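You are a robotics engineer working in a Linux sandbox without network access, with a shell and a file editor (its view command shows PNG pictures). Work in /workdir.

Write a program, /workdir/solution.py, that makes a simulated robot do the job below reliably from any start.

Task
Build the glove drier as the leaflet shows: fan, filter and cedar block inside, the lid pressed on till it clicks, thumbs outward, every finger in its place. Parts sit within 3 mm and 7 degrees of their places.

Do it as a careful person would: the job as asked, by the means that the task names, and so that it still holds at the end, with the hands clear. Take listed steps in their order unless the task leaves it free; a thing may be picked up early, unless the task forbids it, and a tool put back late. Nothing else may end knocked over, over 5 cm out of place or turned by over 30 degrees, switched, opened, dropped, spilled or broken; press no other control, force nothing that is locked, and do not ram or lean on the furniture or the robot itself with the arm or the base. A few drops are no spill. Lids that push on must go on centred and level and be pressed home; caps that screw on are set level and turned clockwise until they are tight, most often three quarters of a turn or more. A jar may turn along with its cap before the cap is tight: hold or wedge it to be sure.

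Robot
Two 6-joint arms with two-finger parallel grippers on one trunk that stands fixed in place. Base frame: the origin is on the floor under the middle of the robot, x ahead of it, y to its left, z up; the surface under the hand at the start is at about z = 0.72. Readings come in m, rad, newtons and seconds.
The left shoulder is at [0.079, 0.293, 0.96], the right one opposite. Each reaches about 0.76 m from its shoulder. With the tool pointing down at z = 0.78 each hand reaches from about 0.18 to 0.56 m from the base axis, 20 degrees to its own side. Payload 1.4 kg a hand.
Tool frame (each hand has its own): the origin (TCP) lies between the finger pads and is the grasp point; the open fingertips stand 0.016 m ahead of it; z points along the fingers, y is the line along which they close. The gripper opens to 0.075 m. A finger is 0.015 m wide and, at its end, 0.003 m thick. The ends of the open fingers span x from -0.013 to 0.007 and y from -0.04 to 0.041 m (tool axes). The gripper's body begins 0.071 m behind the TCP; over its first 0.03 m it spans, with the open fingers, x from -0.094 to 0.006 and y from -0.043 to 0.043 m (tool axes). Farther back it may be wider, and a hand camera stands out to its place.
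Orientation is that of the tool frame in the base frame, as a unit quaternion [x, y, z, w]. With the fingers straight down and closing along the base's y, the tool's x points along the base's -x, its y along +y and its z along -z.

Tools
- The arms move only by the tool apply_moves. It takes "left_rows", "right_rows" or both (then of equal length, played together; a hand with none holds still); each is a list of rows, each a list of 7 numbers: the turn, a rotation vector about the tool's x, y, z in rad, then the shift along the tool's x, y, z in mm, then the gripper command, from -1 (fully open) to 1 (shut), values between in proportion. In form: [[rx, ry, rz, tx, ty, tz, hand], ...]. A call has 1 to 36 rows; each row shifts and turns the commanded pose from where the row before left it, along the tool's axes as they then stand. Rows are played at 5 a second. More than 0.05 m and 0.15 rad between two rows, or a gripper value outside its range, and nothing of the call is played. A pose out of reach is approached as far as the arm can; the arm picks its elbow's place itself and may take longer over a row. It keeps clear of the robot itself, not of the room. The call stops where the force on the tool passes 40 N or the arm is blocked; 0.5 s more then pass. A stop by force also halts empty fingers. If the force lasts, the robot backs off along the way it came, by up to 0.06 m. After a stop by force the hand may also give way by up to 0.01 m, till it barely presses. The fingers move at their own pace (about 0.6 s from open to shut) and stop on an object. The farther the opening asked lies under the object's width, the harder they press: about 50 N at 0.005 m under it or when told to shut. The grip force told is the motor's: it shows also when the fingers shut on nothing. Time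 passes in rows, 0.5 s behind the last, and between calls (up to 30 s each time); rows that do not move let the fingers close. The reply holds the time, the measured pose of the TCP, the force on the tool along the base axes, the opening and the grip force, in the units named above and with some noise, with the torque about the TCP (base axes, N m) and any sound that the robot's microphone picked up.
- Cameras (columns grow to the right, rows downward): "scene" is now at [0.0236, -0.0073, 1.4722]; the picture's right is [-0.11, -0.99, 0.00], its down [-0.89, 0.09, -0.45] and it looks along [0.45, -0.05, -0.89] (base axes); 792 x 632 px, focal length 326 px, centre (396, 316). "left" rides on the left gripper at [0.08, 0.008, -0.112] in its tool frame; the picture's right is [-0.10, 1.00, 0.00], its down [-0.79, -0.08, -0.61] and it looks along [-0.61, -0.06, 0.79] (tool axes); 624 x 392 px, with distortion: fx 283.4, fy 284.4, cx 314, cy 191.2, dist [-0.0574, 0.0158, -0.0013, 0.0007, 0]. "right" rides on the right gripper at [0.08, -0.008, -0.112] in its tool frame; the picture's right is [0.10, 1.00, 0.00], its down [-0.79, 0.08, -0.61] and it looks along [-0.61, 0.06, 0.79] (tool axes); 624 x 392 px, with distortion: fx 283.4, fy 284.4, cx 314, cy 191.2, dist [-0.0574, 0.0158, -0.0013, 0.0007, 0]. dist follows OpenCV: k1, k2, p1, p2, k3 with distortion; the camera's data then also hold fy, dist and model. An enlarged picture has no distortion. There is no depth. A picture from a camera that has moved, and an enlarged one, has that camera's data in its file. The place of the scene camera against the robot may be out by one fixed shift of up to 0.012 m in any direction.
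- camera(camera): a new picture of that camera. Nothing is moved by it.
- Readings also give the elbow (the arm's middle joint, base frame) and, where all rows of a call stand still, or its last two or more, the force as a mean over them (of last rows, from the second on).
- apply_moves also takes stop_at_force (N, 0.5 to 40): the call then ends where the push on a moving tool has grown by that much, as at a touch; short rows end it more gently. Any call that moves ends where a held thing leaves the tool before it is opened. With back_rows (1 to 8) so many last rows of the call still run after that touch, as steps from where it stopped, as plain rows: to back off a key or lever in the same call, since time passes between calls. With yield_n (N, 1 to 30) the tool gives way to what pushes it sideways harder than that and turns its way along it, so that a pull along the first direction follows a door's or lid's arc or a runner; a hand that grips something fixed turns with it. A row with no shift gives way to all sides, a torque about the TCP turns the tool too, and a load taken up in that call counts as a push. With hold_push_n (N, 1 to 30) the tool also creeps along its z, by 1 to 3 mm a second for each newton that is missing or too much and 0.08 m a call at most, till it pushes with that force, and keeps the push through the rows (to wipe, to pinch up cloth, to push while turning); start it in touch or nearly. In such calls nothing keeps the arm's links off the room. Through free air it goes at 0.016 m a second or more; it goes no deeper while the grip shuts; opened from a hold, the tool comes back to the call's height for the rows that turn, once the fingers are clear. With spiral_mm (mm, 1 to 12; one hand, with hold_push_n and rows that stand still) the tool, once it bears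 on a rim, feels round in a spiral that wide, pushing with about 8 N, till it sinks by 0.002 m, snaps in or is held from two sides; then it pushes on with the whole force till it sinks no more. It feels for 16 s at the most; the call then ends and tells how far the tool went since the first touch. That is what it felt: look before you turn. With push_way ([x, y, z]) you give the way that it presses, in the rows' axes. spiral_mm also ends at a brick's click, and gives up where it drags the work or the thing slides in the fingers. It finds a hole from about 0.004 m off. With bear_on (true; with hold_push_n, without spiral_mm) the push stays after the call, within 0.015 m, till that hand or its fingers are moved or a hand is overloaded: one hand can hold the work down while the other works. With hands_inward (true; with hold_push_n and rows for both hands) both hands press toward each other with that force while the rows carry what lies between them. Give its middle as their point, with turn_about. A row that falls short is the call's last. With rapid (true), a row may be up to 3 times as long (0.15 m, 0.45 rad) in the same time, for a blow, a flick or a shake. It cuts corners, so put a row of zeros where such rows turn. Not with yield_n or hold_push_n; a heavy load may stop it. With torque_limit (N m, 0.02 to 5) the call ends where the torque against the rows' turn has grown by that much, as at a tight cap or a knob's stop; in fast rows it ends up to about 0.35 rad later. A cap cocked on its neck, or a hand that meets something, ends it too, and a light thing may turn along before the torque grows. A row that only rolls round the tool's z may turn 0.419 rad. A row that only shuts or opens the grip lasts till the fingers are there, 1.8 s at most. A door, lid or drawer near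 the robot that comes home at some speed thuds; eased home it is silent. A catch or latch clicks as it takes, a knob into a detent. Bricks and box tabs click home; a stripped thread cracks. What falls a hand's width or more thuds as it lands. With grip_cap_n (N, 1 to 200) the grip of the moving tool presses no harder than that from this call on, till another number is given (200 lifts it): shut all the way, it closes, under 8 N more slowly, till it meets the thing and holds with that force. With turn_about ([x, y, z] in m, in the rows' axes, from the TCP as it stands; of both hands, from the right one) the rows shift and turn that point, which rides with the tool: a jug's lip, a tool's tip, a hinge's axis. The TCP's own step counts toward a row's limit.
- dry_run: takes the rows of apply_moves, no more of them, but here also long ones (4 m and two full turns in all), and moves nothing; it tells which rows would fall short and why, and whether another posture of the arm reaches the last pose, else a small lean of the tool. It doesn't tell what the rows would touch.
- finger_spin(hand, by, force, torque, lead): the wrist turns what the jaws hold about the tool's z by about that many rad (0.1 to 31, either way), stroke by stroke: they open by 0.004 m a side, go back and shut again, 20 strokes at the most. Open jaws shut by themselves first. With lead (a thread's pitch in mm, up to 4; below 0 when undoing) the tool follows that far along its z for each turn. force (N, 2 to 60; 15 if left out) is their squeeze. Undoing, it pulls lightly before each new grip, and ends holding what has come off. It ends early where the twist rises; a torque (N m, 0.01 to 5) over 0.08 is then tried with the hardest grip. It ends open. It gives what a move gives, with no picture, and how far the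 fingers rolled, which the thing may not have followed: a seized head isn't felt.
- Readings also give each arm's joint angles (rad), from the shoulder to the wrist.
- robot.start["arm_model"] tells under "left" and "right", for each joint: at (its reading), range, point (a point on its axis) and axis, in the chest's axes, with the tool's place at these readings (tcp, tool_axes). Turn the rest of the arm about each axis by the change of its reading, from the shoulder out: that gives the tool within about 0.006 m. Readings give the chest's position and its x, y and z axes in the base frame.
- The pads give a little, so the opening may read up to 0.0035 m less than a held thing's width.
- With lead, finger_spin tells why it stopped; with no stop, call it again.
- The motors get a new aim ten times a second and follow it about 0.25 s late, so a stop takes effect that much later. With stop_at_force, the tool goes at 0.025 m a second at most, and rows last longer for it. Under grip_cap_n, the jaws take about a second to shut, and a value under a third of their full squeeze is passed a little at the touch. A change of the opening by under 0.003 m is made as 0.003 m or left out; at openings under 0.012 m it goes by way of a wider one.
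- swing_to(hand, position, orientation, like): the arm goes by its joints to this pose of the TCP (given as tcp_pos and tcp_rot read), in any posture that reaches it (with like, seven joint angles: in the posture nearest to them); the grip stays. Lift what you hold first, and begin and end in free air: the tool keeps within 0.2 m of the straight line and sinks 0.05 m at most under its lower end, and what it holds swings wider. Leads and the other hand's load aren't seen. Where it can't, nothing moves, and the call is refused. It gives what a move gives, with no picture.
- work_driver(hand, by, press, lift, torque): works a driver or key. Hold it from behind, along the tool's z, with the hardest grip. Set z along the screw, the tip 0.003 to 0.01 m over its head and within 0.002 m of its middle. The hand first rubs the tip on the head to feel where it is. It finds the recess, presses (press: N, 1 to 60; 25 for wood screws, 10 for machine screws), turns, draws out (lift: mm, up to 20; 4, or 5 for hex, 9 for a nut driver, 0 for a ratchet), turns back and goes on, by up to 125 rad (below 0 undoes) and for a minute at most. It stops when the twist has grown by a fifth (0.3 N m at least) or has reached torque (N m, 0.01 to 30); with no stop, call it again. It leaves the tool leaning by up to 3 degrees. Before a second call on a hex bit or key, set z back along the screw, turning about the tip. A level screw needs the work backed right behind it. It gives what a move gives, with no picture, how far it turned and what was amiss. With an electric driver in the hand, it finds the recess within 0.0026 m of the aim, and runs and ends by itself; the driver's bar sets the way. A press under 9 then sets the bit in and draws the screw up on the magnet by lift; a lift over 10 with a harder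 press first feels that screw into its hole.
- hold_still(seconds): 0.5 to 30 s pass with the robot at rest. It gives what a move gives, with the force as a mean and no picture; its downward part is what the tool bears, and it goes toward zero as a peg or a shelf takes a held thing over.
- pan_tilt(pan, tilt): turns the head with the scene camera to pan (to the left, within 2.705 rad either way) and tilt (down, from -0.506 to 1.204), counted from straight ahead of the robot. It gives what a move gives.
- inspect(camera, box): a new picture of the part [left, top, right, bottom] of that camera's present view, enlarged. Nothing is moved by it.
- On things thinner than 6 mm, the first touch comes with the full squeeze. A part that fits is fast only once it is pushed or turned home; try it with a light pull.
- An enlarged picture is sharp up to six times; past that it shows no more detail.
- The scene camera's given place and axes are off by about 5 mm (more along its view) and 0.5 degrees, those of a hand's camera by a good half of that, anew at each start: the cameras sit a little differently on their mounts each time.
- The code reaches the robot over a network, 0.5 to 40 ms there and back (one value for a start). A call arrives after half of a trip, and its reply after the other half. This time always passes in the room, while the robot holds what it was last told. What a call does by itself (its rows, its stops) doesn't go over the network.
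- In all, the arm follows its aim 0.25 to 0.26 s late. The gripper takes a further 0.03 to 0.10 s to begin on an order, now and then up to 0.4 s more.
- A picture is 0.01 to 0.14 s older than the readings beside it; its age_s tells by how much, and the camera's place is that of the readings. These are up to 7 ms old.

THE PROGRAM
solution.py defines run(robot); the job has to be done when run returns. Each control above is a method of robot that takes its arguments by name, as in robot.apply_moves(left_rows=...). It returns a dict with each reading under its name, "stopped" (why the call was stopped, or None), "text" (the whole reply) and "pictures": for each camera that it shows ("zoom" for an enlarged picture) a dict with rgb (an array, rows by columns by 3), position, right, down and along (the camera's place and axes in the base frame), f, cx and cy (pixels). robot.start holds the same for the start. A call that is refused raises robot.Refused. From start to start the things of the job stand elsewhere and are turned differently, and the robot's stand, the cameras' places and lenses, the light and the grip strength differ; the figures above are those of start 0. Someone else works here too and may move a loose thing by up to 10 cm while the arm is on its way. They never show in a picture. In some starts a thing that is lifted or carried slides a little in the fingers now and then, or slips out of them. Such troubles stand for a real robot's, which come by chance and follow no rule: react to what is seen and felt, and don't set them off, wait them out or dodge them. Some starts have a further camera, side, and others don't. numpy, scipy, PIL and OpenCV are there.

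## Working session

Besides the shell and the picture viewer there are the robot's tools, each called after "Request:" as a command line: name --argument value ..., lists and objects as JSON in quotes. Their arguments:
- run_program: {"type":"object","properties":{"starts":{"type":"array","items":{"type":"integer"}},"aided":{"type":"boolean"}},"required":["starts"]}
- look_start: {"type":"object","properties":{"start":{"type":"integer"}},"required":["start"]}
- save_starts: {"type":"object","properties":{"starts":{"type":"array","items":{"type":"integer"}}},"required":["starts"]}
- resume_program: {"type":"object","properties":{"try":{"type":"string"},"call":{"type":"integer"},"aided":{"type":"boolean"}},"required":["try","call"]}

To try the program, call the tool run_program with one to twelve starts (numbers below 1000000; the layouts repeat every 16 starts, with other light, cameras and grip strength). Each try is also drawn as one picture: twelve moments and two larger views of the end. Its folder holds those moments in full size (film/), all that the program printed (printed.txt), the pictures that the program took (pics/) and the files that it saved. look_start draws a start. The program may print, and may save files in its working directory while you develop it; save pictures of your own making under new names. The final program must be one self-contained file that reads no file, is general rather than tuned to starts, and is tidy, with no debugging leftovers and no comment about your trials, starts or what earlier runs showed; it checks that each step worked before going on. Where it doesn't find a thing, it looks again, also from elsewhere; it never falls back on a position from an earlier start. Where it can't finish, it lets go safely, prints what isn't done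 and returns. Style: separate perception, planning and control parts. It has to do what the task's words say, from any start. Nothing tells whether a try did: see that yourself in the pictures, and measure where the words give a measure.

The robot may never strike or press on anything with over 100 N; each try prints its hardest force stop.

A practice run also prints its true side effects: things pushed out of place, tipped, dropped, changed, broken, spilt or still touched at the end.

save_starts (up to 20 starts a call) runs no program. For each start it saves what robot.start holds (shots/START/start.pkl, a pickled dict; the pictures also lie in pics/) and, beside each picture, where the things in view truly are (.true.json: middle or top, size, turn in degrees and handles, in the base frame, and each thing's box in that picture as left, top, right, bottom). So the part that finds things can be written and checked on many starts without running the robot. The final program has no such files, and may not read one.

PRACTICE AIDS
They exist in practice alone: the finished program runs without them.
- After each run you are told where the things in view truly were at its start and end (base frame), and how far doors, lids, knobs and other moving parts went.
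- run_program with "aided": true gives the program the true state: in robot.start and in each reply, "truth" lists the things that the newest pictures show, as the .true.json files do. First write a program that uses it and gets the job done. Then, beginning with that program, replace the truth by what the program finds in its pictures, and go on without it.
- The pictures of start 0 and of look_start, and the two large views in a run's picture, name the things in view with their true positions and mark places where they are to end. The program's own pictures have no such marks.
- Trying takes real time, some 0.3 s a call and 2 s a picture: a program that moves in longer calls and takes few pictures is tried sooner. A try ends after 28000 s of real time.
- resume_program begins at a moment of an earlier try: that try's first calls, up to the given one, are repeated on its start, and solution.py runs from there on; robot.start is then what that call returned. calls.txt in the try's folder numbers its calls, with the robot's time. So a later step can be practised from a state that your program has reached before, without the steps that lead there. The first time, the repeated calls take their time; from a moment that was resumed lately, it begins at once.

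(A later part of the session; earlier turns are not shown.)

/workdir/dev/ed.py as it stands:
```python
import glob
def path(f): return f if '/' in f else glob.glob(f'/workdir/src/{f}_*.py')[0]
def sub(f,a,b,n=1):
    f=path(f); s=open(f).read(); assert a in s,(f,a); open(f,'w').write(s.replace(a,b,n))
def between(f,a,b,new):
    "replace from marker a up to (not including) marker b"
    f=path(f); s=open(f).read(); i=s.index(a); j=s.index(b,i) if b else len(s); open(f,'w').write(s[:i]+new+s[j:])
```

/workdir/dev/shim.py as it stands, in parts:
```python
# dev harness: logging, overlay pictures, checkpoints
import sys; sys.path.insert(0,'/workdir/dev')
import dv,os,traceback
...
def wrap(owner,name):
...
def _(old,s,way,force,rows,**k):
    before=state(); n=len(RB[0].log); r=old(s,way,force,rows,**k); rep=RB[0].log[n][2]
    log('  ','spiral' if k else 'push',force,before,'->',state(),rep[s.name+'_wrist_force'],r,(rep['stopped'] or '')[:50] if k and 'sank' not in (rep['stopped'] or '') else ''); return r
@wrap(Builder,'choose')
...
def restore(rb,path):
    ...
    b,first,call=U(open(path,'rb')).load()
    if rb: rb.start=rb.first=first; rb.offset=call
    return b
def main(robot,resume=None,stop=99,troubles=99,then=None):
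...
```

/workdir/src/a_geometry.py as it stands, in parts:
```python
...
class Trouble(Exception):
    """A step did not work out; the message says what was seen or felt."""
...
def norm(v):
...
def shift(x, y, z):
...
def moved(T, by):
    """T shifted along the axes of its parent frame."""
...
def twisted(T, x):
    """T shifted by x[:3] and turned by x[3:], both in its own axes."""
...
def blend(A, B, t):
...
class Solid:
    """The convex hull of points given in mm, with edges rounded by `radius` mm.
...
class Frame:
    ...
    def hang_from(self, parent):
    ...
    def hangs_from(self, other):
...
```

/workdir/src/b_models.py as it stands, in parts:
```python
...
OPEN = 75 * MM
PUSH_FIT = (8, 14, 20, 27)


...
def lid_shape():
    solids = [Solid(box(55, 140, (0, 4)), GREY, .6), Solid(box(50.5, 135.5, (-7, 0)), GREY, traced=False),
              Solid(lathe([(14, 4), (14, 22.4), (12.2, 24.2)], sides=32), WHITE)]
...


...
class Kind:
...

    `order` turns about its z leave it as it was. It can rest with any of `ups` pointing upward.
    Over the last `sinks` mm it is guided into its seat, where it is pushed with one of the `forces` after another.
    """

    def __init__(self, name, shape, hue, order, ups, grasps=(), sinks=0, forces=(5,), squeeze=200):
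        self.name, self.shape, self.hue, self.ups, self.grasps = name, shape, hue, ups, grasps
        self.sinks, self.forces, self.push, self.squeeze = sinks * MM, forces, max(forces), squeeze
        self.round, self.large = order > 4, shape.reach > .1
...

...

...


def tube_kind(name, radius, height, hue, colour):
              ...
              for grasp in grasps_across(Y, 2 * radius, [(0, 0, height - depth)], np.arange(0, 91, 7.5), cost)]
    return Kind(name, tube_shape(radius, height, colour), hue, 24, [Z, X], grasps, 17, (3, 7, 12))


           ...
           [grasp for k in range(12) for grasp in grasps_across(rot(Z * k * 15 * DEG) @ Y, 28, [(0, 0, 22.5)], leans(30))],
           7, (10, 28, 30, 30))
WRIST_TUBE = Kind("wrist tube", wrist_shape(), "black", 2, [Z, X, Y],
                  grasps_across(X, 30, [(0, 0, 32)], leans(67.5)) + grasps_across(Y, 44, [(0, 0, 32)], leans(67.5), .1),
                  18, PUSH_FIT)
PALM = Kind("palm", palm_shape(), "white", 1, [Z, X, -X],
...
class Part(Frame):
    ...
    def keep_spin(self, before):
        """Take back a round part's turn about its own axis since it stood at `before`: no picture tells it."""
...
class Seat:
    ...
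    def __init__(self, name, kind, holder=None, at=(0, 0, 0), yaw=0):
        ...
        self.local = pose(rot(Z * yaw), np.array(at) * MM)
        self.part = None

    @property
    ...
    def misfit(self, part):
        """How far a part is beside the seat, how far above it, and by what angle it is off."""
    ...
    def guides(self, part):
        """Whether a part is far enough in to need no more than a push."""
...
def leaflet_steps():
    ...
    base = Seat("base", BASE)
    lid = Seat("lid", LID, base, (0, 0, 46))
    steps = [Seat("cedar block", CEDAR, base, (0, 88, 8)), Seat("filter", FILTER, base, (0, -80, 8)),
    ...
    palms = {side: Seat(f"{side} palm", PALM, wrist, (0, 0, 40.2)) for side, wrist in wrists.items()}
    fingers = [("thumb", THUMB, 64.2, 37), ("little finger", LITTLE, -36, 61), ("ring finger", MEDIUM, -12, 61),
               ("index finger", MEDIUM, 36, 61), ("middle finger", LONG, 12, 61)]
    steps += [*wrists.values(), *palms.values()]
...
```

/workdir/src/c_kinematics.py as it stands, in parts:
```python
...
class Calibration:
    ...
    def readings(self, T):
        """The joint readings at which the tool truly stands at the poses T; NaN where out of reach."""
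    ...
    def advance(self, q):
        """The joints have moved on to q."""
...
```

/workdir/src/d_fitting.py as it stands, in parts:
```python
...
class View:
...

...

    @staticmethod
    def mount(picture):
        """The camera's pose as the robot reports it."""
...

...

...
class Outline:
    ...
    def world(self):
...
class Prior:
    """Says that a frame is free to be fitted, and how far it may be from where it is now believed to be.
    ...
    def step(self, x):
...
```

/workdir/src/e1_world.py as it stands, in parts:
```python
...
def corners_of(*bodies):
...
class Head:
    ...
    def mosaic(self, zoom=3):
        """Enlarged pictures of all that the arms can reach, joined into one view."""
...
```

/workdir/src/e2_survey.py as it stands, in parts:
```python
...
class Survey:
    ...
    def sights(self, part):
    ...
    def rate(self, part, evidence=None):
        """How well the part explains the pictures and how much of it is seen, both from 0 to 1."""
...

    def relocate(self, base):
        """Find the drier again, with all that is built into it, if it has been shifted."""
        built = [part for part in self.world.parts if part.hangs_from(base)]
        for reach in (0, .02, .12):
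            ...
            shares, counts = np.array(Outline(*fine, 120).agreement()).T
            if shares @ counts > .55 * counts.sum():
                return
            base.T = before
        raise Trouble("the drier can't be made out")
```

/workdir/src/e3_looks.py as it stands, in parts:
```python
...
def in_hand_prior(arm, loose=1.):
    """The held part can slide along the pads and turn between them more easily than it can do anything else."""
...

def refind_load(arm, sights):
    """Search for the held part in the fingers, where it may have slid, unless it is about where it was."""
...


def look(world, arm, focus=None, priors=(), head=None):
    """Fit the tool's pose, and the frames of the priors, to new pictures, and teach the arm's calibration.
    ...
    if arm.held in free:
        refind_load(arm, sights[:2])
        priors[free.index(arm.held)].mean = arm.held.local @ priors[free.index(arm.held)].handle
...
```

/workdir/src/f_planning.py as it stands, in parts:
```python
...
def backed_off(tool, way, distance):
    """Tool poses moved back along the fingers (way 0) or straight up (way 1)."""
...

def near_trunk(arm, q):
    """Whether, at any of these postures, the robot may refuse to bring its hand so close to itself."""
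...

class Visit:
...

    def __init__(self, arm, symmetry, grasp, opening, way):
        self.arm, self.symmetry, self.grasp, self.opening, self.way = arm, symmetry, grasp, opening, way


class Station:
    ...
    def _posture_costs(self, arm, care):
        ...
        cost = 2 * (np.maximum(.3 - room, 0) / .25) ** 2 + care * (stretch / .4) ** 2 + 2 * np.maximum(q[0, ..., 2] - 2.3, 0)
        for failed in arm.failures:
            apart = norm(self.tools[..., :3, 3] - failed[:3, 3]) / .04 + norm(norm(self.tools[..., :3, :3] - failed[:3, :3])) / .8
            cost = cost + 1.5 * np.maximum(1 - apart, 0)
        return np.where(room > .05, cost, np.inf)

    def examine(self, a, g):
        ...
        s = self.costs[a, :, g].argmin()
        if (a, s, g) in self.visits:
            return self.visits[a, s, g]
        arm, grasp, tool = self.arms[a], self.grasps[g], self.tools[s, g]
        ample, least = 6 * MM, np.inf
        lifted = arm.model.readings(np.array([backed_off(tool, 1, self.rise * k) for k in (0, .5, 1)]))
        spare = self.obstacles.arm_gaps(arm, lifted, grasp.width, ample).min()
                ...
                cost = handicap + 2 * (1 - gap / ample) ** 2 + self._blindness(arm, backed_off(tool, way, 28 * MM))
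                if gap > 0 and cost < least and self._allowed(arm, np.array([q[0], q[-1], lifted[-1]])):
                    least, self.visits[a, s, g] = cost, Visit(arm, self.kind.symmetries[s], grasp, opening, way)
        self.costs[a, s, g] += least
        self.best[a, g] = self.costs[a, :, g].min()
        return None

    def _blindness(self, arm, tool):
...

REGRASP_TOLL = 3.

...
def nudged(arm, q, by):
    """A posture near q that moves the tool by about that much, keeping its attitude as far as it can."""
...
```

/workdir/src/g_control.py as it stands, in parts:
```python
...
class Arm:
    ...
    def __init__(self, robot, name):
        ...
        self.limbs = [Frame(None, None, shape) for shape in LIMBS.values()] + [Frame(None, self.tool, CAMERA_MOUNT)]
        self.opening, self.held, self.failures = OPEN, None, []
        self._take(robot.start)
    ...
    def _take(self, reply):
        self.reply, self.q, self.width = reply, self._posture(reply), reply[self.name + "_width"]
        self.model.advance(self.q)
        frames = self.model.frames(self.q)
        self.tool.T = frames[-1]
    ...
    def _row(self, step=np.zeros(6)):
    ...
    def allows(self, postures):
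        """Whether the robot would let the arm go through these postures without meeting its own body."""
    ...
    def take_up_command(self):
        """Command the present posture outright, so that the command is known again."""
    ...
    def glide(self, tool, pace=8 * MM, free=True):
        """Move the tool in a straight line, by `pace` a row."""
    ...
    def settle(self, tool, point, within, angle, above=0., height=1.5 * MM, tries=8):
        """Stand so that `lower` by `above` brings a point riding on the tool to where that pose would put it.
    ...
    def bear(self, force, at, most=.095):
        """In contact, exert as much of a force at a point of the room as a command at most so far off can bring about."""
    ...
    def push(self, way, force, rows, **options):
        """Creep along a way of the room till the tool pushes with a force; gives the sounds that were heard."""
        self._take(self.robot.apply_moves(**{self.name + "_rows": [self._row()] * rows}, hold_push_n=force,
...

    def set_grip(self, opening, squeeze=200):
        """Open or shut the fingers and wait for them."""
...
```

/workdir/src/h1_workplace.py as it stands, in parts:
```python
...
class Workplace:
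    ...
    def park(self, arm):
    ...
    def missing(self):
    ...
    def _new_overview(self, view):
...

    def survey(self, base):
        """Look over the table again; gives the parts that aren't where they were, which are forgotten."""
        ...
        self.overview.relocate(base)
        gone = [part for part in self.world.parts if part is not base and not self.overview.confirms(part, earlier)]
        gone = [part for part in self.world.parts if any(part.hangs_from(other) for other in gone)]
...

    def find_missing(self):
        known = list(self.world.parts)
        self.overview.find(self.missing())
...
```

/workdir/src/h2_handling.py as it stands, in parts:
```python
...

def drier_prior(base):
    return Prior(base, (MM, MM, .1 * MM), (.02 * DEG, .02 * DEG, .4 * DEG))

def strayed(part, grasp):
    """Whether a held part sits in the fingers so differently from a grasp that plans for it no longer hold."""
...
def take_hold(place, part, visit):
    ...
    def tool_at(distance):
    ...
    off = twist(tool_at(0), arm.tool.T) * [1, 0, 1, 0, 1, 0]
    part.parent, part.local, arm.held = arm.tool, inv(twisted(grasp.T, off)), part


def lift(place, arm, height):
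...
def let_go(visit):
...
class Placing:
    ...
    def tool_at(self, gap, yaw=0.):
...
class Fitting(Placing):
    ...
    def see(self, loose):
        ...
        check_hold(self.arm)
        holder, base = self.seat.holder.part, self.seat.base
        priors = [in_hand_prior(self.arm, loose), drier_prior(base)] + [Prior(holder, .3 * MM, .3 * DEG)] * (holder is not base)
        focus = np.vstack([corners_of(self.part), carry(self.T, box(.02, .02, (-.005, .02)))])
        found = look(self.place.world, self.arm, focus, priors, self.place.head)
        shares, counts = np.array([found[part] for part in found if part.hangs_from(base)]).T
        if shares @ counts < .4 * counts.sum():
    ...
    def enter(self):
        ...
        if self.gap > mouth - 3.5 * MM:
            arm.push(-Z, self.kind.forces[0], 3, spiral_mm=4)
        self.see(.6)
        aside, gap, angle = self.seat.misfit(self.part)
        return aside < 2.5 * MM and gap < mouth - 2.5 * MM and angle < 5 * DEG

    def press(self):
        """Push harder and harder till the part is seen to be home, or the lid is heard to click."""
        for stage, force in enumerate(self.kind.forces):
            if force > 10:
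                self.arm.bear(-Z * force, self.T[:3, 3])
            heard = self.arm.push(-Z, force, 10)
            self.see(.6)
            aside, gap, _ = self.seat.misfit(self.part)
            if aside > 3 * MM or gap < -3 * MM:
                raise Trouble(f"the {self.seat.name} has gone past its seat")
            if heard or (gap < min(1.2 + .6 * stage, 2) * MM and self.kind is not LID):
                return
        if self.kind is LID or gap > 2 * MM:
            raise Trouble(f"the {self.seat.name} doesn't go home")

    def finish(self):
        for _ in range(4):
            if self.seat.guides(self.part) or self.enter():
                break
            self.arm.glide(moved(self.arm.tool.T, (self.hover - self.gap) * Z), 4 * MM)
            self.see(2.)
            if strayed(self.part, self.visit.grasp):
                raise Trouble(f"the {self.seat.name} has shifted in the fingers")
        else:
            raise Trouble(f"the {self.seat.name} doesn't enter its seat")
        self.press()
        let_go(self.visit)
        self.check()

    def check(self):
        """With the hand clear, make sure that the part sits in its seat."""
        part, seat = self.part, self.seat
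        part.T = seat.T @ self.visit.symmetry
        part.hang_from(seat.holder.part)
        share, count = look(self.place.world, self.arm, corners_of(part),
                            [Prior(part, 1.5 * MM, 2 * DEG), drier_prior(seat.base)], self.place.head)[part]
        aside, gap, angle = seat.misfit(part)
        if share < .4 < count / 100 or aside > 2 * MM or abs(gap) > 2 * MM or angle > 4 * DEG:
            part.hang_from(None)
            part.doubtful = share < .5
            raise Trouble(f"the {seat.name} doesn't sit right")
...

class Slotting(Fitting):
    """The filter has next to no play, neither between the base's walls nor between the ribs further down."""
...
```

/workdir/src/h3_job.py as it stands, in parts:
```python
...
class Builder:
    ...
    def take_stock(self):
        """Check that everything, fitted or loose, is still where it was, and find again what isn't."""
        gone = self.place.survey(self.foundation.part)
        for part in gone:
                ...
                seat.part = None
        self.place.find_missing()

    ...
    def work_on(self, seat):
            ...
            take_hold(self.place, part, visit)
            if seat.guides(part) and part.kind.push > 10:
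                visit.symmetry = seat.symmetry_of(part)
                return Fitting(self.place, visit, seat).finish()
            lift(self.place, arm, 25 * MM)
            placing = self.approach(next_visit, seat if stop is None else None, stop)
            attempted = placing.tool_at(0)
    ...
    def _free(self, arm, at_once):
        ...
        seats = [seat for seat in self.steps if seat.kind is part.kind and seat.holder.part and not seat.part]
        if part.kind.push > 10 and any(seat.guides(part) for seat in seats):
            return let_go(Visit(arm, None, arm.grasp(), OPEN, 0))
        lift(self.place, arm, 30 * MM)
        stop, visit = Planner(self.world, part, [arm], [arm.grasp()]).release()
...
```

```bash
cd /workdir/runs/023_start0; tail -10 log.txt | cut -c1-150; cd ov; python3 -c "
import cv2,numpy as np
cv2.imwrite('/tmp/a.png',cv2.resize(np.vstack([cv2.imread(f)[:,624:] for f in ('016.jpg','019.jpg')]),None,fx=1,fy=1,interpolation=cv2.INTER_AREA)[:,:1120])"
```

```text
   [14] tool 0.5/0.1 ag 0.88 0.79/98 d 0.9/2.1  e-t[0.1 -5.8 -0.6] y153.0 t0
   [15] tool 0.5/0.3 ag 0.89 0.78/106 d 0.3/2.8 p[-1.7 0.1 33.7] r[2.5 1.4 0.1] e-t[1.2 -6.3 -1.3] y-162.0 t2
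   [16] tool 0.7/0.2 ag 0.88 0.74/106 d 0.5/0.2 p[1.7 -1.0 25.3] r[-0.4 -0.3 -0.3] e-t[0.8 -6.2 -0.7] y-162.0 t2
   [17] tool 0.3/0.1 ag 0.85 0.71/104 d 0.6/0.1 p[-0.2 1.4 12.0] r[0.7 0.9 -0.5] e-t[1.7 -6.6 -1.4] y-162.0 t1
   push 3 p[-0.2 1.4 12.0] r[0.7 0.9 -0.5] -> p[1.4 1.1 -1.1] r[0.6 0.5 -0.5] [-0.5, 1.2, 4.5]  
   [18] tool 0.8/0.0 ag 0.85 0.72/68 d 1.5/0.3 p[-0.1 -0.3 0.9] r[1.4 0.2 0.1] e-t[0.2 -6.4 -0.1] y-162.0 t1
   [19] tool 1.0/0.1 ag 0.87 0.93/160 d 4.2/1.5  e-t[0.6 -6.5 -0.5] y-163.0 t0
   seated [3.4 2.4 1.5]
!! t=742 left thumb: the left thumb doesn't sit right
END t=742 real 228 cpu 29
```

View /tmp/a.png

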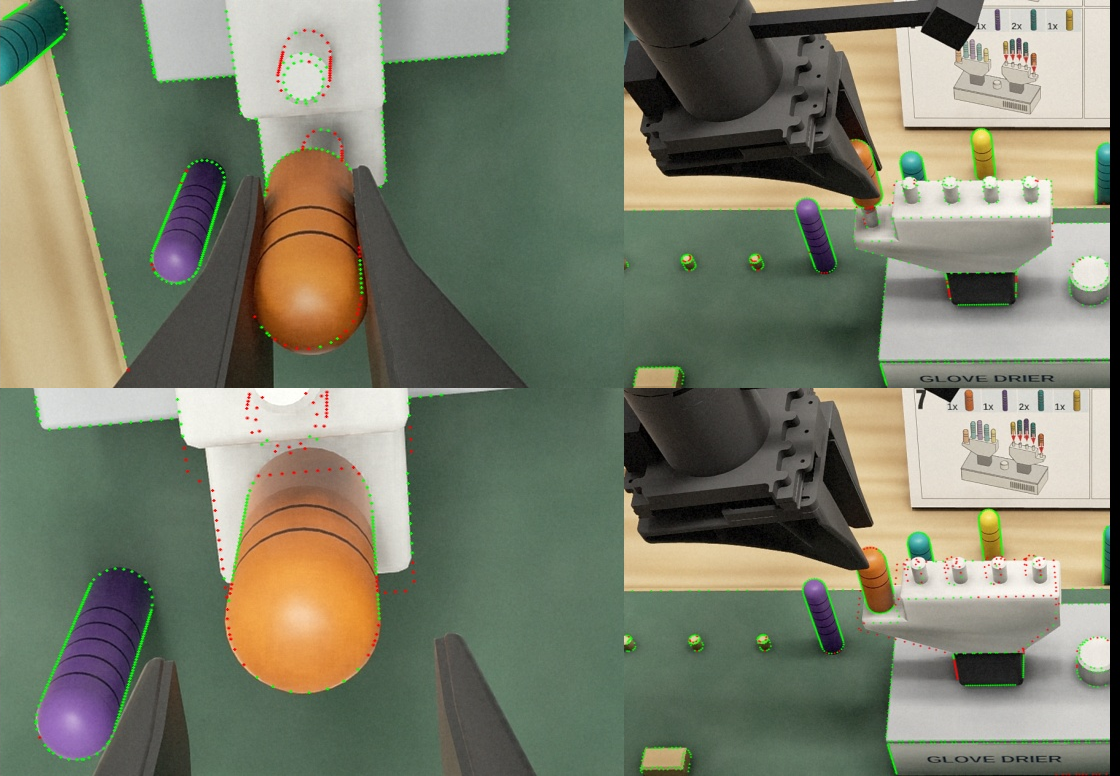

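```bash
cd /workdir; cat > /tmp/e.py <<'E'
import sys; sys.path.insert(0,'/workdir/dev')
from ed import *
between('h2','def drier_prior','def strayed','')
sub('e3','''def refind_load''','''def drier_priors(seat):
    """The part in a seat and those under it: each may rock a little on the next, and the base may slide."""
    if seat.holder is None:
        return [Prior(seat.part, (MM, MM, .1 * MM), (.02 * DEG, .02 * DEG, .4 * DEG))]
    prior = Prior(seat.part, .4 * MM, (.1 if seat.kind.large else 1) * DEG, pivot=np.zeros(3))
    prior.mean = seat.local @ prior.handle
    return [prior] + drier_priors(seat.holder)


def refind_load''')
sub('h2','''        holder, base = self.seat.holder.part, self.seat.base
        priors = [in_hand_prior(self.arm, loose), drier_prior(base)] + [Prior(holder, .3 * MM, .3 * DEG)] * (holder is not base)
''','''        priors = [in_hand_prior(self.arm, loose)] + drier_priors(self.seat.holder)
''')
sub('h2','part.hangs_from(base)]).T','part.hangs_from(self.seat.base)]).T')
sub('h2','[Prior(part, 1.5 * MM, 2 * DEG), drier_prior(seat.base)]','[Prior(part, 1.5 * MM, 2 * DEG)] + drier_priors(seat.holder)')
sub('b','LID, base, (0, 0, 46))','LID, base, (0, 0, 47))')
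sub('b','           7, (10, 28','           6, (10, 28')
sub('b','Solid(box(50.5, 135.5, (-7, 0))','Solid(box(50.5, 135.5, (-7, 0))')
E
python3 /tmp/e.py; cat > solution.py <<'E'
import sys; sys.path.insert(0,'/workdir/dev')
from shim import *
K=[0]
@wrap(Fitting,'line_up')
def _(old,s,*k):
    old(s,*k); K[0]+=1
    if s.kind.round and K[0] in (1,2,4): s.arm.settle(moved(s.tool_at(s.kind.sinks),(.002,.0035,0)),s.part.local[:3,3],.8*MM,.8*DEG,6*MM,3*MM,8)
def run(robot): main(robot,troubles=1,resume='022_start0/ck_8.pkl')
E
```

```text
(no output)
```

Request:
resume_program --try "022_start0" --call 1117 --aided true

```text
start 0: the program ran to its end; ended at 1246 s after 451 calls; force stops 0; side effects: none; picture: runs/024_start0/film.png
truly, at the start (base frame, m): glove drier base middle [0.47, 0.0, 0.752], turned -90.0 degrees; fan wheel middle [0.417, 0.377, 0.741], turned 118.0 degrees; air filter middle [0.407, -0.45, 0.743], turned -176.0 degrees; cedar block middle [0.262, -0.438, 0.741], turned -174.0 degrees; wrist tube middle [0.248, 0.256, 0.758], turned 47.0 degrees; drier palm middle [0.303, 0.202, 0.768], turned 180.0 degrees; little finger tube middle [0.615, 0.081, 0.745], turned -97.0 degrees; medium finger tube middle [0.33, 0.286, 0.761], turned 118.0 degrees; long finger tube middle [0.525, 0.195, 0.766], turned -90.0 degrees; medium finger tube middle [0.589, -0.013, 0.752], turned 60.0 degrees; thumb tube middle [0.302, 0.339, 0.753], turned 152.0 degrees; wrist tube middle [0.254, -0.376, 0.758], turned 45.0 degrees; drier palm middle [0.392, -0.288, 0.768], turned 68.0 degrees; little finger tube middle [0.422, -0.165, 0.754], turned 26.0 degrees; medium finger tube middle [0.575, 0.128, 0.761], turned -97.0 degrees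; long finger tube middle [0.525, -0.395, 0.766], turned -90.0 degrees
truly, at the end (base frame, m): glove drier base middle [0.465, 0.055, 0.752], turned -102.0 degrees; wrist tube middle [0.45, -0.015, 0.809], turned 78.0 degrees; drier palm middle [0.483, 0.138, 0.859], turned 78.0 degrees; little finger tube middle [0.615, 0.081, 0.745], turned -97.0 degrees; medium finger tube middle [0.33, 0.286, 0.761], turned 118.0 degrees; medium finger tube middle [0.589, -0.013, 0.752], turned 60.0 degrees; thumb tube middle [0.316, -0.022, 0.738], turned 128.0 degrees; wrist tube middle [0.48, 0.126, 0.809], turned 78.0 degrees; drier palm middle [0.447, -0.028, 0.859], turned -102.0 degrees; little finger tube middle [0.422, -0.165, 0.754], turned 26.0 degrees; medium finger tube middle [0.575, 0.128, 0.761], turned -97.0 degrees; long finger tube middle [0.525, -0.395, 0.766], turned -90.0 degrees; medium finger tube middle [0.565, -0.148, 0.761], turned 60.0 degrees; thumb tube middle [0.479, -0.294, 0.753], turned -70.0 degrees; glove drier lid middle [0.465, 0.055, 0.785], turned 78.0 degrees; green work board middle [0.41, 0.0, 0.73], turned -90.0 degrees
left thumb: the left thumb has gone past its seat
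the thumb isn't where it was
the palm isn't where it was
no closer look: no hand can look there
no closer look: no hand can look there
no closer look: no hand can look there
left palm: it can't be found
```

```bash
cd /workdir/runs/024_start0; grep -v '^   \[' log.txt | cut -c1-150 | head -50
```

```text
== left thumb t=690 thumb@[302.0 333.3 753.0] left z[-0.1 0.0 -1.0] y[0.0 1.0 0.0]  cpu 1
   spiral 3 p[1.6 3.3 15.0] r[-0.1 0.9 0.2] -> p[0.2 1.7 -1.0] r[-0.3 0.7 0.1] [0.1, 1.9, 2.9]  
   push 3 p[-0.9 0.0 2.8] r[2.8 1.1 0.1] -> p[-0.4 -0.5 2.6] r[2.6 1.0 0.1] [1.1, 0.7, 5.5]  
   push 7 p[-1.0 -0.0 2.9] r[2.7 1.1 0.5] -> p[-1.1 -0.6 1.9] r[1.9 1.2 0.7] [1.7, 1.1, 6.9]  
   bear p[-2.9 6.3 -1.2] r[3.8 1.1 1.7] [-1.3, 1.6, 8.5] [-0.22, -0.02, 0.02] 
   push 12 p[-2.9 6.3 -1.2] r[3.8 1.1 1.7] -> p[-2.3 11.4 -4.0] r[4.5 1.0 2.1] [0.2, 3.1, 12.4]  
!! t=740 left thumb: the left thumb has gone past its seat
  confirms thumb False 0.01 1.0
  confirms palm False 0.26 0.37
!! t=773 the thumb isn't where it was
!! t=773 the palm isn't where it was
  closer [316.5 -29.1 738.0] thumb -> thumb 0.86 [317.0 -29.6 737.8] tilt 90 e-t[1.0 -7.6 -0.2] y128.0 t90
  closer [553.9 101.7 752.1] palm ->
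  closer [660.1 -5.9 735.0] None ->
  closer [659.9 84.1 735.0] None ->
  closer [660.3 -95.9 735.0] None ->
  closer [660.6 -215.9 735.0] None ->
  closer [600.0 23.9 735.0] None ->
  closer [569.6 173.8 735.0] None ->
  closer [660.5 -155.9 735.0] None ->
  closer [659.7 144.1 735.0] None ->
  closer [660.8 -275.9 735.0] None ->
  closer [570.3 -96.2 735.0] None ->
  closer [211.5 -547.1 735.0] None ->
!! t=884 no closer look: no hand can look there
  closer [208.7 532.9 735.0] None ->
!! t=892 no closer look: no hand can look there
  closer [211.3 -457.1 735.0] None ->
  closer [331.0 -366.8 735.0] None ->
  closer [419.3 293.4 735.0] None ->
  closer [570.5 -156.2 735.0] None ->
  closer [420.9 -306.6 735.0] None ->
  closer [450.6 -186.5 735.0] None ->
  closer [570.2 -36.2 735.0] None ->
!! t=946 no closer look: no hand can look there
  closer [538.9 443.7 735.0] None ->
  closer [541.3 -456.2 735.0] None ->
  closer [358.9 443.3 735.0] None ->
  closer [299.6 173.1 735.0] None ->
  closer [300.6 -216.9 735.0] None ->
  closer [391.3 -486.6 735.0] None ->
  closer [599.3 293.9 735.0] None ->
  closer [269.2 323.0 735.0] None ->
  closer [628.8 504.0 735.0] None ->
  closer [540.8 -276.2 735.0] None ->
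  closer [449.5 203.5 735.0] None ->
  closer [448.8 503.5 735.0] None ->
  closer [269.9 83.0 735.0] None ->
  closer [631.4 -516.0 735.0] None ->
  closer [659.1 384.1 735.0] None ->
```

```bash
cd /workdir/runs/024_start0; sed -n '/push 12/,/palm False/p' log.txt | cut -c1-130; awk '$0~/^ *[0-9]+/' calls.txt | sed -n '/ 73[89]\./,/ 76[0-9]\./p' | cut -c1-100 | head -24; cd ov; ls | sed -n 10,20p | tr '\n' ' '
```

```text
   push 12 p[-2.9 6.3 -1.2] r[3.8 1.1 1.7] -> p[-2.3 11.4 -4.0] r[4.5 1.0 2.1] [0.2, 3.1, 12.4]  
   [9] tool 0.4/0.1 ag 0.77 0.78/100 d 10.3/2.7 p[2.3 19.5 -9.7] r[3.6 -2.7 0.7] e-t[0.9 1.4 -6.8] y-160.0 t9
!! t=740 left thumb: the left thumb has gone past its seat
   [10] tool 0.7/0.3 ag 0.83 0.82/115 d 13.4/14.0 p[-1.0 4.6 24.2] r[-10.7 -0.9 0.4] e-t[1.2 -5.0 -1.9] y-160.0 t10
   [11] tool 2.3/0.3 ag 0.80 0.74/136 d 34.9/34.3 p[12.5 12.4 -7.8] r[24.4 -24.2 -0.2] e-t[6.1 -0.0 -33.0] y153.0 t4
   [12] tool 0.8/0.1 ag 0.80 0.84/182 d 1.0/0.2 p[1.1 2.3 20.0] r[0.7 -0.8 0.1] e-t[-7.0 -13.9 -31.0] y151.0 t30
   [13] tool 0.3/0.1 ag 0.62 0.07/200 d 8.2/0.0  e-t[-18.3 -20.3 15.0] y128.0 t90
  confirms thumb False 0.01 1.0
  confirms palm False 0.26 0.37
1215 739.0 s apply_moves
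1216 739.8 s swing_to
1217 739.9 s inspect
1218 739.9 s inspect
1219 740.0 s inspect
1220 741.7 s apply_moves
1221 742.4 s apply_moves
1222 744.4 s apply_moves
1223 744.4 s inspect
1224 744.5 s inspect
1225 744.5 s inspect
1226 745.5 s dry_run
1227 745.6 s dry_run
1228 745.6 s dry_run
1229 745.7 s dry_run
1230 745.8 s dry_run
1231 745.8 s dry_run
1232 745.9 s dry_run
1233 745.9 s dry_run
1234 746.0 s dry_run
1235 746.0 s dry_run
1236 746.1 s dry_run
1237 746.1 s dry_run
1238 746.2 s dry_run
009.jpg 010.jpg 011.jpg 012.jpg 013.jpg 014.jpg 014c.jpg 015.jpg 015c.jpg 016.jpg 016c.jpg 
```

```bash
cd /workdir; cat > /tmp/e.py <<'E'
import sys; sys.path.insert(0,'/workdir/dev')
from ed import *
between('h2','    def press(self):','class Slotting','''    def press(self):
        """Push the part home, the harder the more often that has been tried; the lid has to be heard to click."""
        arm, seat = self.arm, self.seat
        force, seat.presses = self.kind.forces[min(seat.presses, len(self.kind.forces) - 1)], seat.presses + 1
        arm.glide(self.tool_at(min(self.gap, 1 * MM)), 3 * MM, False)
        for _ in range(3 if self.kind is LID else int(force > 0)):
            if force > 10:
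                arm.bear(-Z * force, self.T[:3, 3])
            arm.push(-Z, force, 10)
            if self.clicked():
                break

    def clicked(self):
        self.seat.clicked |= "snap" in self.arm.heard or "click" in self.arm.heard
        return self.seat.clicked

    def finish(self):
        for _ in range(4):
            if self.seat.guides(self.part) or self.enter():
                break
            self.arm.glide(moved(self.arm.tool.T, (self.hover - self.gap) * Z), 4 * MM)
            self.see(2.)
            if strayed(self.part, self.visit.grasp):
                raise Trouble(f"the {self.seat.name} has shifted in the fingers")
        else:
            raise Trouble(f"the {self.seat.name} doesn't enter its seat")
        self.press()
        self.part.T = self.T @ shift(0, 0, max(self.gap, 0)) @ self.visit.symmetry
        let_go(self.visit)
        self.check()

    def check(self):
        """With the hand clear, make sure that the part sits in its seat."""
        part, seat = self.part, self.seat
        part.T = part.T @ inv(self.visit.symmetry)
        part.hang_from(seat.holder.part)
        for leeway in (3, 1.5):
            priors = [Prior(part, leeway * MM, 2 * DEG)] + drier_priors(seat.holder)
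            share, count = look(self.place.world, self.arm, corners_of(part), priors, self.place.head)[part]
            aside, gap, angle = seat.misfit(part)
            if share > .4 and aside < 1.8 * MM and abs(gap) < 1.8 * MM and angle < 4 * DEG:
                break
        else:
            part.hang_from(None)
            part.doubtful = share < .5
            raise Trouble(f"the {seat.name} doesn't sit right")
        if self.kind is LID and not self.clicked() and (gap > .7 * MM or seat.presses < 3):
            part.hang_from(None)
            raise Trouble("the lid hasn't clicked")
        part.T, seat.part = blend(seat.T, part.T, .5), part


''')
sub('h2','arm.push(-Z, self.kind.forces[0], 3, spiral_mm=4)','arm.push(-Z, np.clip(self.kind.forces[0], 2, 10), 3, spiral_mm=4)')
sub('h2','''        return aside < 2.5 * MM and gap < mouth - 2.5 * MM and angle < 5 * DEG''','''        return aside < 3.5 * MM and gap < mouth - 2.5 * MM and angle < 7 * DEG''')
sub('h2','''    part.parent, part.local, arm.held = arm.tool, inv(twisted(grasp.T, off)), part
''','''    part.parent, part.local, arm.held, arm.heard = arm.tool, inv(twisted(grasp.T, off)), part, ""
''')
sub('b','PUSH_FIT = (8, 14, 20, 27)\n','')
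sub('b','18, PUSH_FIT)','18, (8, 16, 27))',2)
sub('b','(3, 7, 12))','(0, 2, 6))')
sub('b','forces=(5,)','forces=(5, 10)')
sub('b','(10, 28, 30, 30)','(30,)')
sub('b','where it is pushed with one of the `forces` after another.','where it is pushed with the first of the `forces` that will do.')
sub('b','forces, max(forces), squeeze','forces, forces[0], squeeze')
sub('b','''        self.part = None
''','''        self.part, self.presses, self.clicked = None, 0, False
''')
sub('g','self.opening, self.held, self.failures = OPEN, None, []','self.opening, self.held, self.heard, self.failures = OPEN, None, "", []')
sub('g','''        self.model.advance(self.q)
        frames''','''        self.heard += str(reply.get("heard") or "")
        self.model.advance(self.q)
        frames''')
between('g','''        """Creep along a way''','    def set_grip','''        """Creep along a way of the room till the tool pushes with a force, and let off again."""
        self._take(self.robot.apply_moves(**{self.name + "_rows": [self._row()] * rows}, hold_push_n=float(force),
                                          push_way=(way @ self.tool.T[:3, :3]).tolist(), **options))
        self.take_up_command()

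''')
between('e3','def drier_priors','def refind_load','''def seated_prior(seat):
    """The base may slide, and what is built on it may rock a little in its seat."""
    if seat.holder is None:
        return Prior(seat.part, (MM, MM, .1 * MM), (.02 * DEG, .02 * DEG, .4 * DEG))
    prior = Prior(seat.part, .4 * MM, (.1 if seat.kind.large else 1) * DEG, pivot=np.zeros(3))
    prior.mean = seat.local @ prior.handle
    return prior


def drier_priors(seat):
    """For the part in a seat and those under it."""
    return [seated_prior(seat)] + (drier_priors(seat.holder) if seat.holder else [])


''')
sub('e3','refind_load(arm, sights[:2])','refind_load(arm, sights)')
sub('e2','''    def relocate(self, base):
        """Find the drier again, with all that is built into it, if it has been shifted."""
''','''    def find_in(self, seat):
        """Add the part that sits in a seat to the world, if there is one."""
        part = Part(seat.kind, seat.T)
        fit(self.sights(part), [Prior(part, 1.5 * MM, 3 * DEG)], (6, 4, 2, 1.3), 120)
        part.keep_spin(seat.T)
        rating, seen = self.rate(part)
        if rating > .45 and seen > .3:
            self.world.parts.append(part)

    def relocate(self, base, holders):
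        """Find the drier again, with all that is built into it, if it has been shifted."""
''')
sub('e2','''            if shares @ counts > .55 * counts.sum():
                return
''','''            if shares @ counts > .55 * counts.sum():
                return fit([fine], [seated_prior(seat) for seat in holders], (4, 2.5, 1.3), 120)
''')
between('h1','    def survey(self, base):','        gone = [part for part in self.world.parts if part is not base','''    def survey(self, holders):
        """Look over the table again; gives the parts that aren't where they were, which are forgotten.

        The `holders` are the filled seats whose parts carry others, the base's first.
        """
        for arm in self.arms:
            self.park(arm)
        base, earlier, self.overview = holders[0].part, self.overview, self._new_overview(self.head.mosaic())
        self.overview.relocate(base, holders)
''')
sub('h1','''    def find_missing(self):
        known''','''    def find_missing(self, open_seats):
        for seat in open_seats:
            if seat.kind in self.missing() and not any(seat.guides(part) for part in self.world.parts):
                self.overview.find_in(seat)
        known''')
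sub('h3','gone = self.place.survey(self.foundation.part)','gone = self.place.survey([seat for seat in dict.fromkeys(step.holder for step in self.steps) if seat.part])')
sub('h3','self.place.find_missing()','self.place.find_missing([seat for seat in self.left_to_do() if seat.holder.part])')
sub('h3','''            if seat.guides(part) and part.kind.push > 10:
''','''            if seat.guides(part) and (seat.presses < len(part.kind.forces) or part.kind is LID):
''')
sub('h3','''            lift(self.place, arm, 25 * MM)
''','''            lift(self.place, arm, 25 * MM + seat.guides(part) * part.kind.sinks)
''')
sub('h3','''        if part.kind.push > 10 and any(seat.guides(part) for seat in seats):
''','''        if any(seat.misfit(part)[0] < 6 * MM and seat.misfit(part)[1] < .6 * part.kind.sinks for seat in seats):
''')
sub('h3','lift(self.place, arm, 30 * MM)','lift(self.place, arm, 35 * MM)')
sub('f','''        if (a, s, g) in self.visits:
            return self.visits[a, s, g]
        arm, grasp, tool = self.arms[a], self.grasps[g], self.tools[s, g]
        ample, least = 6 * MM, np.inf
''','''        if (a, s, g) not in self.visits:
            self.costs[a, s, g] += self._find_visit(a, s, g)
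        elif self._allowed(self.visits[a, s, g], self.tools[s, g]):
            return self.visits[a, s, g]
        else:
            self.costs[a, s, g] = np.inf
            self.costs[a] += .5 * likeness(self.tools, self.tools[s, g])
        self.best[a] = self.costs[a].min(0)
        return None

    def _find_visit(self, a, s, g):
        """Choose the way in and the opening of the fingers; gives the cost of the room and the view that they leave."""
        arm, grasp, tool = self.arms[a], self.grasps[g], self.tools[s, g]
        ample, least = 6 * MM, np.inf
''')
sub('f',''' and self._allowed(arm, np.array([q[0], q[-1], lifted[-1]])):''',':')
sub('f','''        self.costs[a, s, g] += least
        self.best[a, g] = self.costs[a, :, g].min()
        return None
''','''        return least
''')
between('f','''    @staticmethod
    def _allowed''','REGRASP_TOLL = 3.','''    def _allowed(self, visit, tool):
        """Ask the robot, once, whether it will come this close to its own body."""
        if not visit.allowed:
            arm, poses = visit.arm, [tool, backed_off(tool, visit.way, visit.STAND_OFF), backed_off(tool, 1, self.rise)]
            visit.allowed = all(arm.allows(nudged(arm, q, -6 * MM * X)[None])
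                                for q in arm.model.readings(np.array(poses)) if near_trunk(arm, q[None]))
        return visit.allowed


''')
sub('f','''arm, symmetry, grasp, opening, way

''','''arm, symmetry, grasp, opening, way
        self.allowed = False

''')
between('f','        for failed in arm.failures:','        return np.where(room > .05','''        cost = cost + 1.5 * sum(likeness(self.tools, failed) for failed in arm.failures)
''')
sub('f','def near_trunk','''def likeness(tools, other):
    """1 for poses that are the same as another, falling to 0 at about 40 mm or 30 degrees from it."""
    return np.maximum(1 - norm(tools[..., :3, 3] - other[:3, 3]) / .04 - norm(norm(tools[..., :3, :3] - other[:3, :3])) / .8, 0)


def near_trunk''')
s=open('dev/shim.py').read()
s=s.replace("rep[s.name+'_wrist_force'],r,","rep[s.name+'_wrist_force'],s.heard,")
s=s.replace("    for x in []: pass","")
s=s.replace("    if rb: rb.start","    for x in b.steps: x.__dict__.setdefault('presses',0); x.__dict__.setdefault('clicked',False)\n    for x in b.arms: x.heard=''\n    if rb: rb.start")
open('dev/shim.py','w').write(s)
E
python3 /tmp/e.py; sed -i 's/troubles=1/troubles=0/' solution.py
```

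```text
(no output)
```

Request:
resume_program --try "022_start0" --call 1117 --aided true

```text
start 0: the program ran to its end; ended at 1092 s after 370 calls; force stops 0; side effects: none; picture: runs/025_start0/film.png
truly, at the start (base frame, m): glove drier base middle [0.47, 0.0, 0.752], turned -90.0 degrees; fan wheel middle [0.417, 0.377, 0.741], turned 118.0 degrees; air filter middle [0.407, -0.45, 0.743], turned -176.0 degrees; cedar block middle [0.262, -0.438, 0.741], turned -174.0 degrees; wrist tube middle [0.248, 0.256, 0.758], turned 47.0 degrees; drier palm middle [0.303, 0.202, 0.768], turned 180.0 degrees; little finger tube middle [0.615, 0.081, 0.745], turned -97.0 degrees; medium finger tube middle [0.33, 0.286, 0.761], turned 118.0 degrees; long finger tube middle [0.525, 0.195, 0.766], turned -90.0 degrees; medium finger tube middle [0.589, -0.013, 0.752], turned 60.0 degrees; thumb tube middle [0.302, 0.339, 0.753], turned 152.0 degrees; wrist tube middle [0.254, -0.376, 0.758], turned 45.0 degrees; drier palm middle [0.392, -0.288, 0.768], turned 68.0 degrees; little finger tube middle [0.422, -0.165, 0.754], turned 26.0 degrees; medium finger tube middle [0.575, 0.128, 0.761], turned -97.0 degrees; long finger tube middle [0.525, -0.395, 0.766], turned -90.0 degrees
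truly, at the end (base frame, m): glove drier base middle [0.471, 0.0, 0.752], turned -90.0 degrees; wrist tube middle [0.471, -0.071, 0.809], turned 89.0 degrees; drier palm middle [0.471, 0.085, 0.859], turned 91.0 degrees; little finger tube middle [0.615, 0.081, 0.745], turned -97.0 degrees; medium finger tube middle [0.472, 0.06, 0.914], turned -167.0 degrees; long finger tube middle [0.471, 0.084, 0.92], turned -119.0 degrees; medium finger tube middle [0.589, -0.013, 0.752], turned 60.0 degrees; thumb tube middle [0.47, 0.136, 0.882], turned -131.0 degrees; wrist tube middle [0.471, 0.072, 0.809], turned 90.0 degrees; drier palm middle [0.471, -0.084, 0.859], turned -91.0 degrees; little finger tube middle [0.472, 0.036, 0.907], turned 40.0 degrees; medium finger tube middle [0.47, 0.108, 0.914], turned -69.0 degrees; long finger tube middle [0.525, -0.395, 0.766], turned -90.0 degrees; medium finger tube middle [0.565, -0.148, 0.761], turned 60.0 degrees; thumb tube middle [0.47, -0.135, 0.882], turned 110.0 degrees; glove drier lid middle [0.471, 0.0, 0.785], turned 90.0 degrees
right thumb: the right thumb doesn't sit right
```

```bash
cd /workdir/runs/025_start0; grep -v '^   \[' log.txt | cut -c1-150 | head -40;  tail -6 log.txt | cut -c1-150
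```

```text
== left thumb t=690 thumb@[302.0 333.3 753.0] left z[-0.3 0.0 -1.0] y[0.0 1.0 0.0]  cpu 0
   seated [0.4 1.8 1.1]
== left little finger t=742 little finger@[423.3 -171.9 754.0] right z[-0.5 0.0 -0.9] y[0.0 1.0 0.0]  cpu 16
   spiral 2 p[-0.1 0.1 17.4] r[0.0 0.4 0.1] -> p[5.0 1.4 17.2] r[3.5 1.5 0.2] [-0.1, -0.6, 5.0]  
   spiral 2 p[2.4 3.3 17.0] r[0.3 -0.2 0.3] -> p[0.2 13.1 5.8] r[1.3 -0.4 0.6] [-0.3, 0.0, -1.1]  
   spiral 2 p[-1.7 0.5 18.0] r[-0.2 0.6 0.1] -> p[-2.3 2.5 3.3] r[0.8 1.6 0.0] [-0.6, -1.0, 1.3]  
   seated [0.6 0.8 0.1]
== left ring finger t=867 medium finger@[329.9 279.9 761.0] left z[-0.5 0.0 -0.9] y[0.0 1.0 0.0]  cpu 1
   seated [0.1 1.1 0.3]
== left index finger t=921 medium finger@[575.0 121.9 761.0] left z[-0.5 0.0 -0.9] y[-0.0 -1.0 -0.0]  cpu 4
   spiral 2 p[0.2 1.5 15.6] r[0.3 1.0 0.3] -> p[2.1 -0.2 -1.7] r[1.5 -0.7 1.2] [2.3, 0.8, 6.6]  
   seated [0.4 0.4 0.3]
== left middle finger t=983 long finger@[525.7 189.1 766.5] left z[-0.5 0.0 -0.9] y[-0.0 -1.0 -0.0]  cpu 4
   spiral 2 p[-0.9 0.6 14.2] r[0.5 0.6 -0.1] -> p[0.3 -3.0 -0.3] r[0.6 -0.1 0.2] [3.5, 1.4, 6.4]  
   seated [0.1 0.4 0.2]
== right thumb t=1054 thumb@[481.0 -301.3 753.0] right z[-0.3 0.0 -1.0] y[0.0 1.0 0.0]  cpu 1
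   seated [0.3 2.2 0.3]
!! t=1091 right thumb: the right thumb doesn't sit right
END t=1091 real 790 cpu 84
   [51] tool 0.3/0.0 ag 0.86 0.67/126 d 0.4/0.4 p[0.6 -0.2 11.0] r[0.7 -2.0 0.8] e-t[0.7 -6.2 0.6] y111.0 t2
   [52] tool 0.7/0.1 ag 0.91 0.92/190 d 0.3/0.3  e-t[1.0 -6.3 0.6] y110.0 t0
   [53] tool 0.0/0.0 ag 0.91 0.92/190 d 0.0/0.1  e-t[1.0 -6.3 0.6] y110.0 t0
   seated [0.3 2.2 0.3]
!! t=1091 right thumb: the right thumb doesn't sit right
END t=1091 real 790 cpu 84
```

```bash
cd /workdir; python3 - <<'E'
import sys; sys.path.insert(0,'/workdir/dev')
from ed import *
sub('b','''[("thumb", THUMB, 64.2, 37), ("little finger", LITTLE, -36, 61), ("ring finger", MEDIUM, -12, 61),
               ("index finger", MEDIUM, 36, 61), ("middle finger", LONG, 12, 61)]''','''[("thumb", THUMB, 64.2, 38.5), ("little finger", LITTLE, -36, 61.6), ("ring finger", MEDIUM, -12, 61.6),
               ("index finger", MEDIUM, 36, 61.6), ("middle finger", LONG, 12, 61.6)]''')
E
cd runs/025_start0; sed -n '/== left little/,/== left ring/p' log.txt | cut -c1-125 | sed -n 4,16p; cd ov; python3 -c "
import cv2,numpy as np
cv2.imwrite('/tmp/a.png',np.vstack([cv2.imread(f)[:,624:1740] for f in ('012.jpg','013.jpg')]))"
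```

```text
   [13] tool 1.3/0.1 ag 0.81 0.82/110 d 1.1/0.5  e-t[1.0 -6.7 -0.7] y26.0 t0
   [14] tool 1.0/0.2 ag 0.84 0.89/106 d 1.4/1.2 p[0.3 -0.0 30.7] r[-0.7 0.6 0.1] e-t[0.7 -6.4 0.1] y42.0 t1
   [15] tool 0.6/0.1 ag 0.86 0.89/106 d 0.1/0.1 p[-0.3 -0.4 20.5] r[0.0 0.2 0.1] e-t[-0.3 -6.0 1.0] y42.0 t2
   spiral 2 p[-0.1 0.1 17.4] r[0.0 0.4 0.1] -> p[5.0 1.4 17.2] r[3.5 1.5 0.2] [-0.1, -0.6, 5.0]  
   [16] tool 0.9/0.1 ag 0.88 0.87/106 d 0.1/0.2 p[0.3 7.0 18.6] r[-0.9 -0.7 -1.0] e-t[0.4 -6.0 -0.0] y41.0 t4
   [17] tool 0.4/0.1 ag 0.91 0.86/104 d 0.5/0.4 p[5.8 1.6 31.9] r[3.6 1.7 0.1] e-t[0.7 -6.0 -0.1] y41.0 t4
   [18] tool 0.9/0.1 ag 0.85 0.86/104 d 0.3/0.4 p[1.5 -1.1 21.2] r[-0.2 -0.1 0.3] e-t[0.6 -5.9 0.6] y42.0 t2
   spiral 2 p[2.4 3.3 17.0] r[0.3 -0.2 0.3] -> p[0.2 13.1 5.8] r[1.3 -0.4 0.6] [-0.3, 0.0, -1.1]  
   [19] tool 0.1/0.2 ag 0.86 0.67/86 d 1.7/2.2 p[-1.4 13.6 5.8] r[3.6 0.6 -1.4] e-t[0.4 -5.8 0.3] y42.0 t3
   [20] tool 1.2/0.1 ag 0.88 0.95/154 d 3.3/4.9 p[2.1 12.5 32.9] r[1.4 -4.0 -1.5] e-t[1.5 -7.0 -0.2] y42.0 t3
   [21] tool 1.5/0.2 ag 0.89 0.94/100 d 0.6/0.6 p[-2.1 0.2 23.2] r[-0.1 0.4 0.1] e-t[1.6 -6.8 0.5] y44.0 t2
   spiral 2 p[-1.7 0.5 18.0] r[-0.2 0.6 0.1] -> p[-2.3 2.5 3.3] r[0.8 1.6 0.0] [-0.6, -1.0, 1.3]  
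   [22] tool 1.8/0.2 ag 0.90 0.97/98 d 0.4/0.7 p[0.3 0.2 2.4] r[0.7 2.2 2.7] e-t[0.9 -6.4 0.7] y43.0 t3
```

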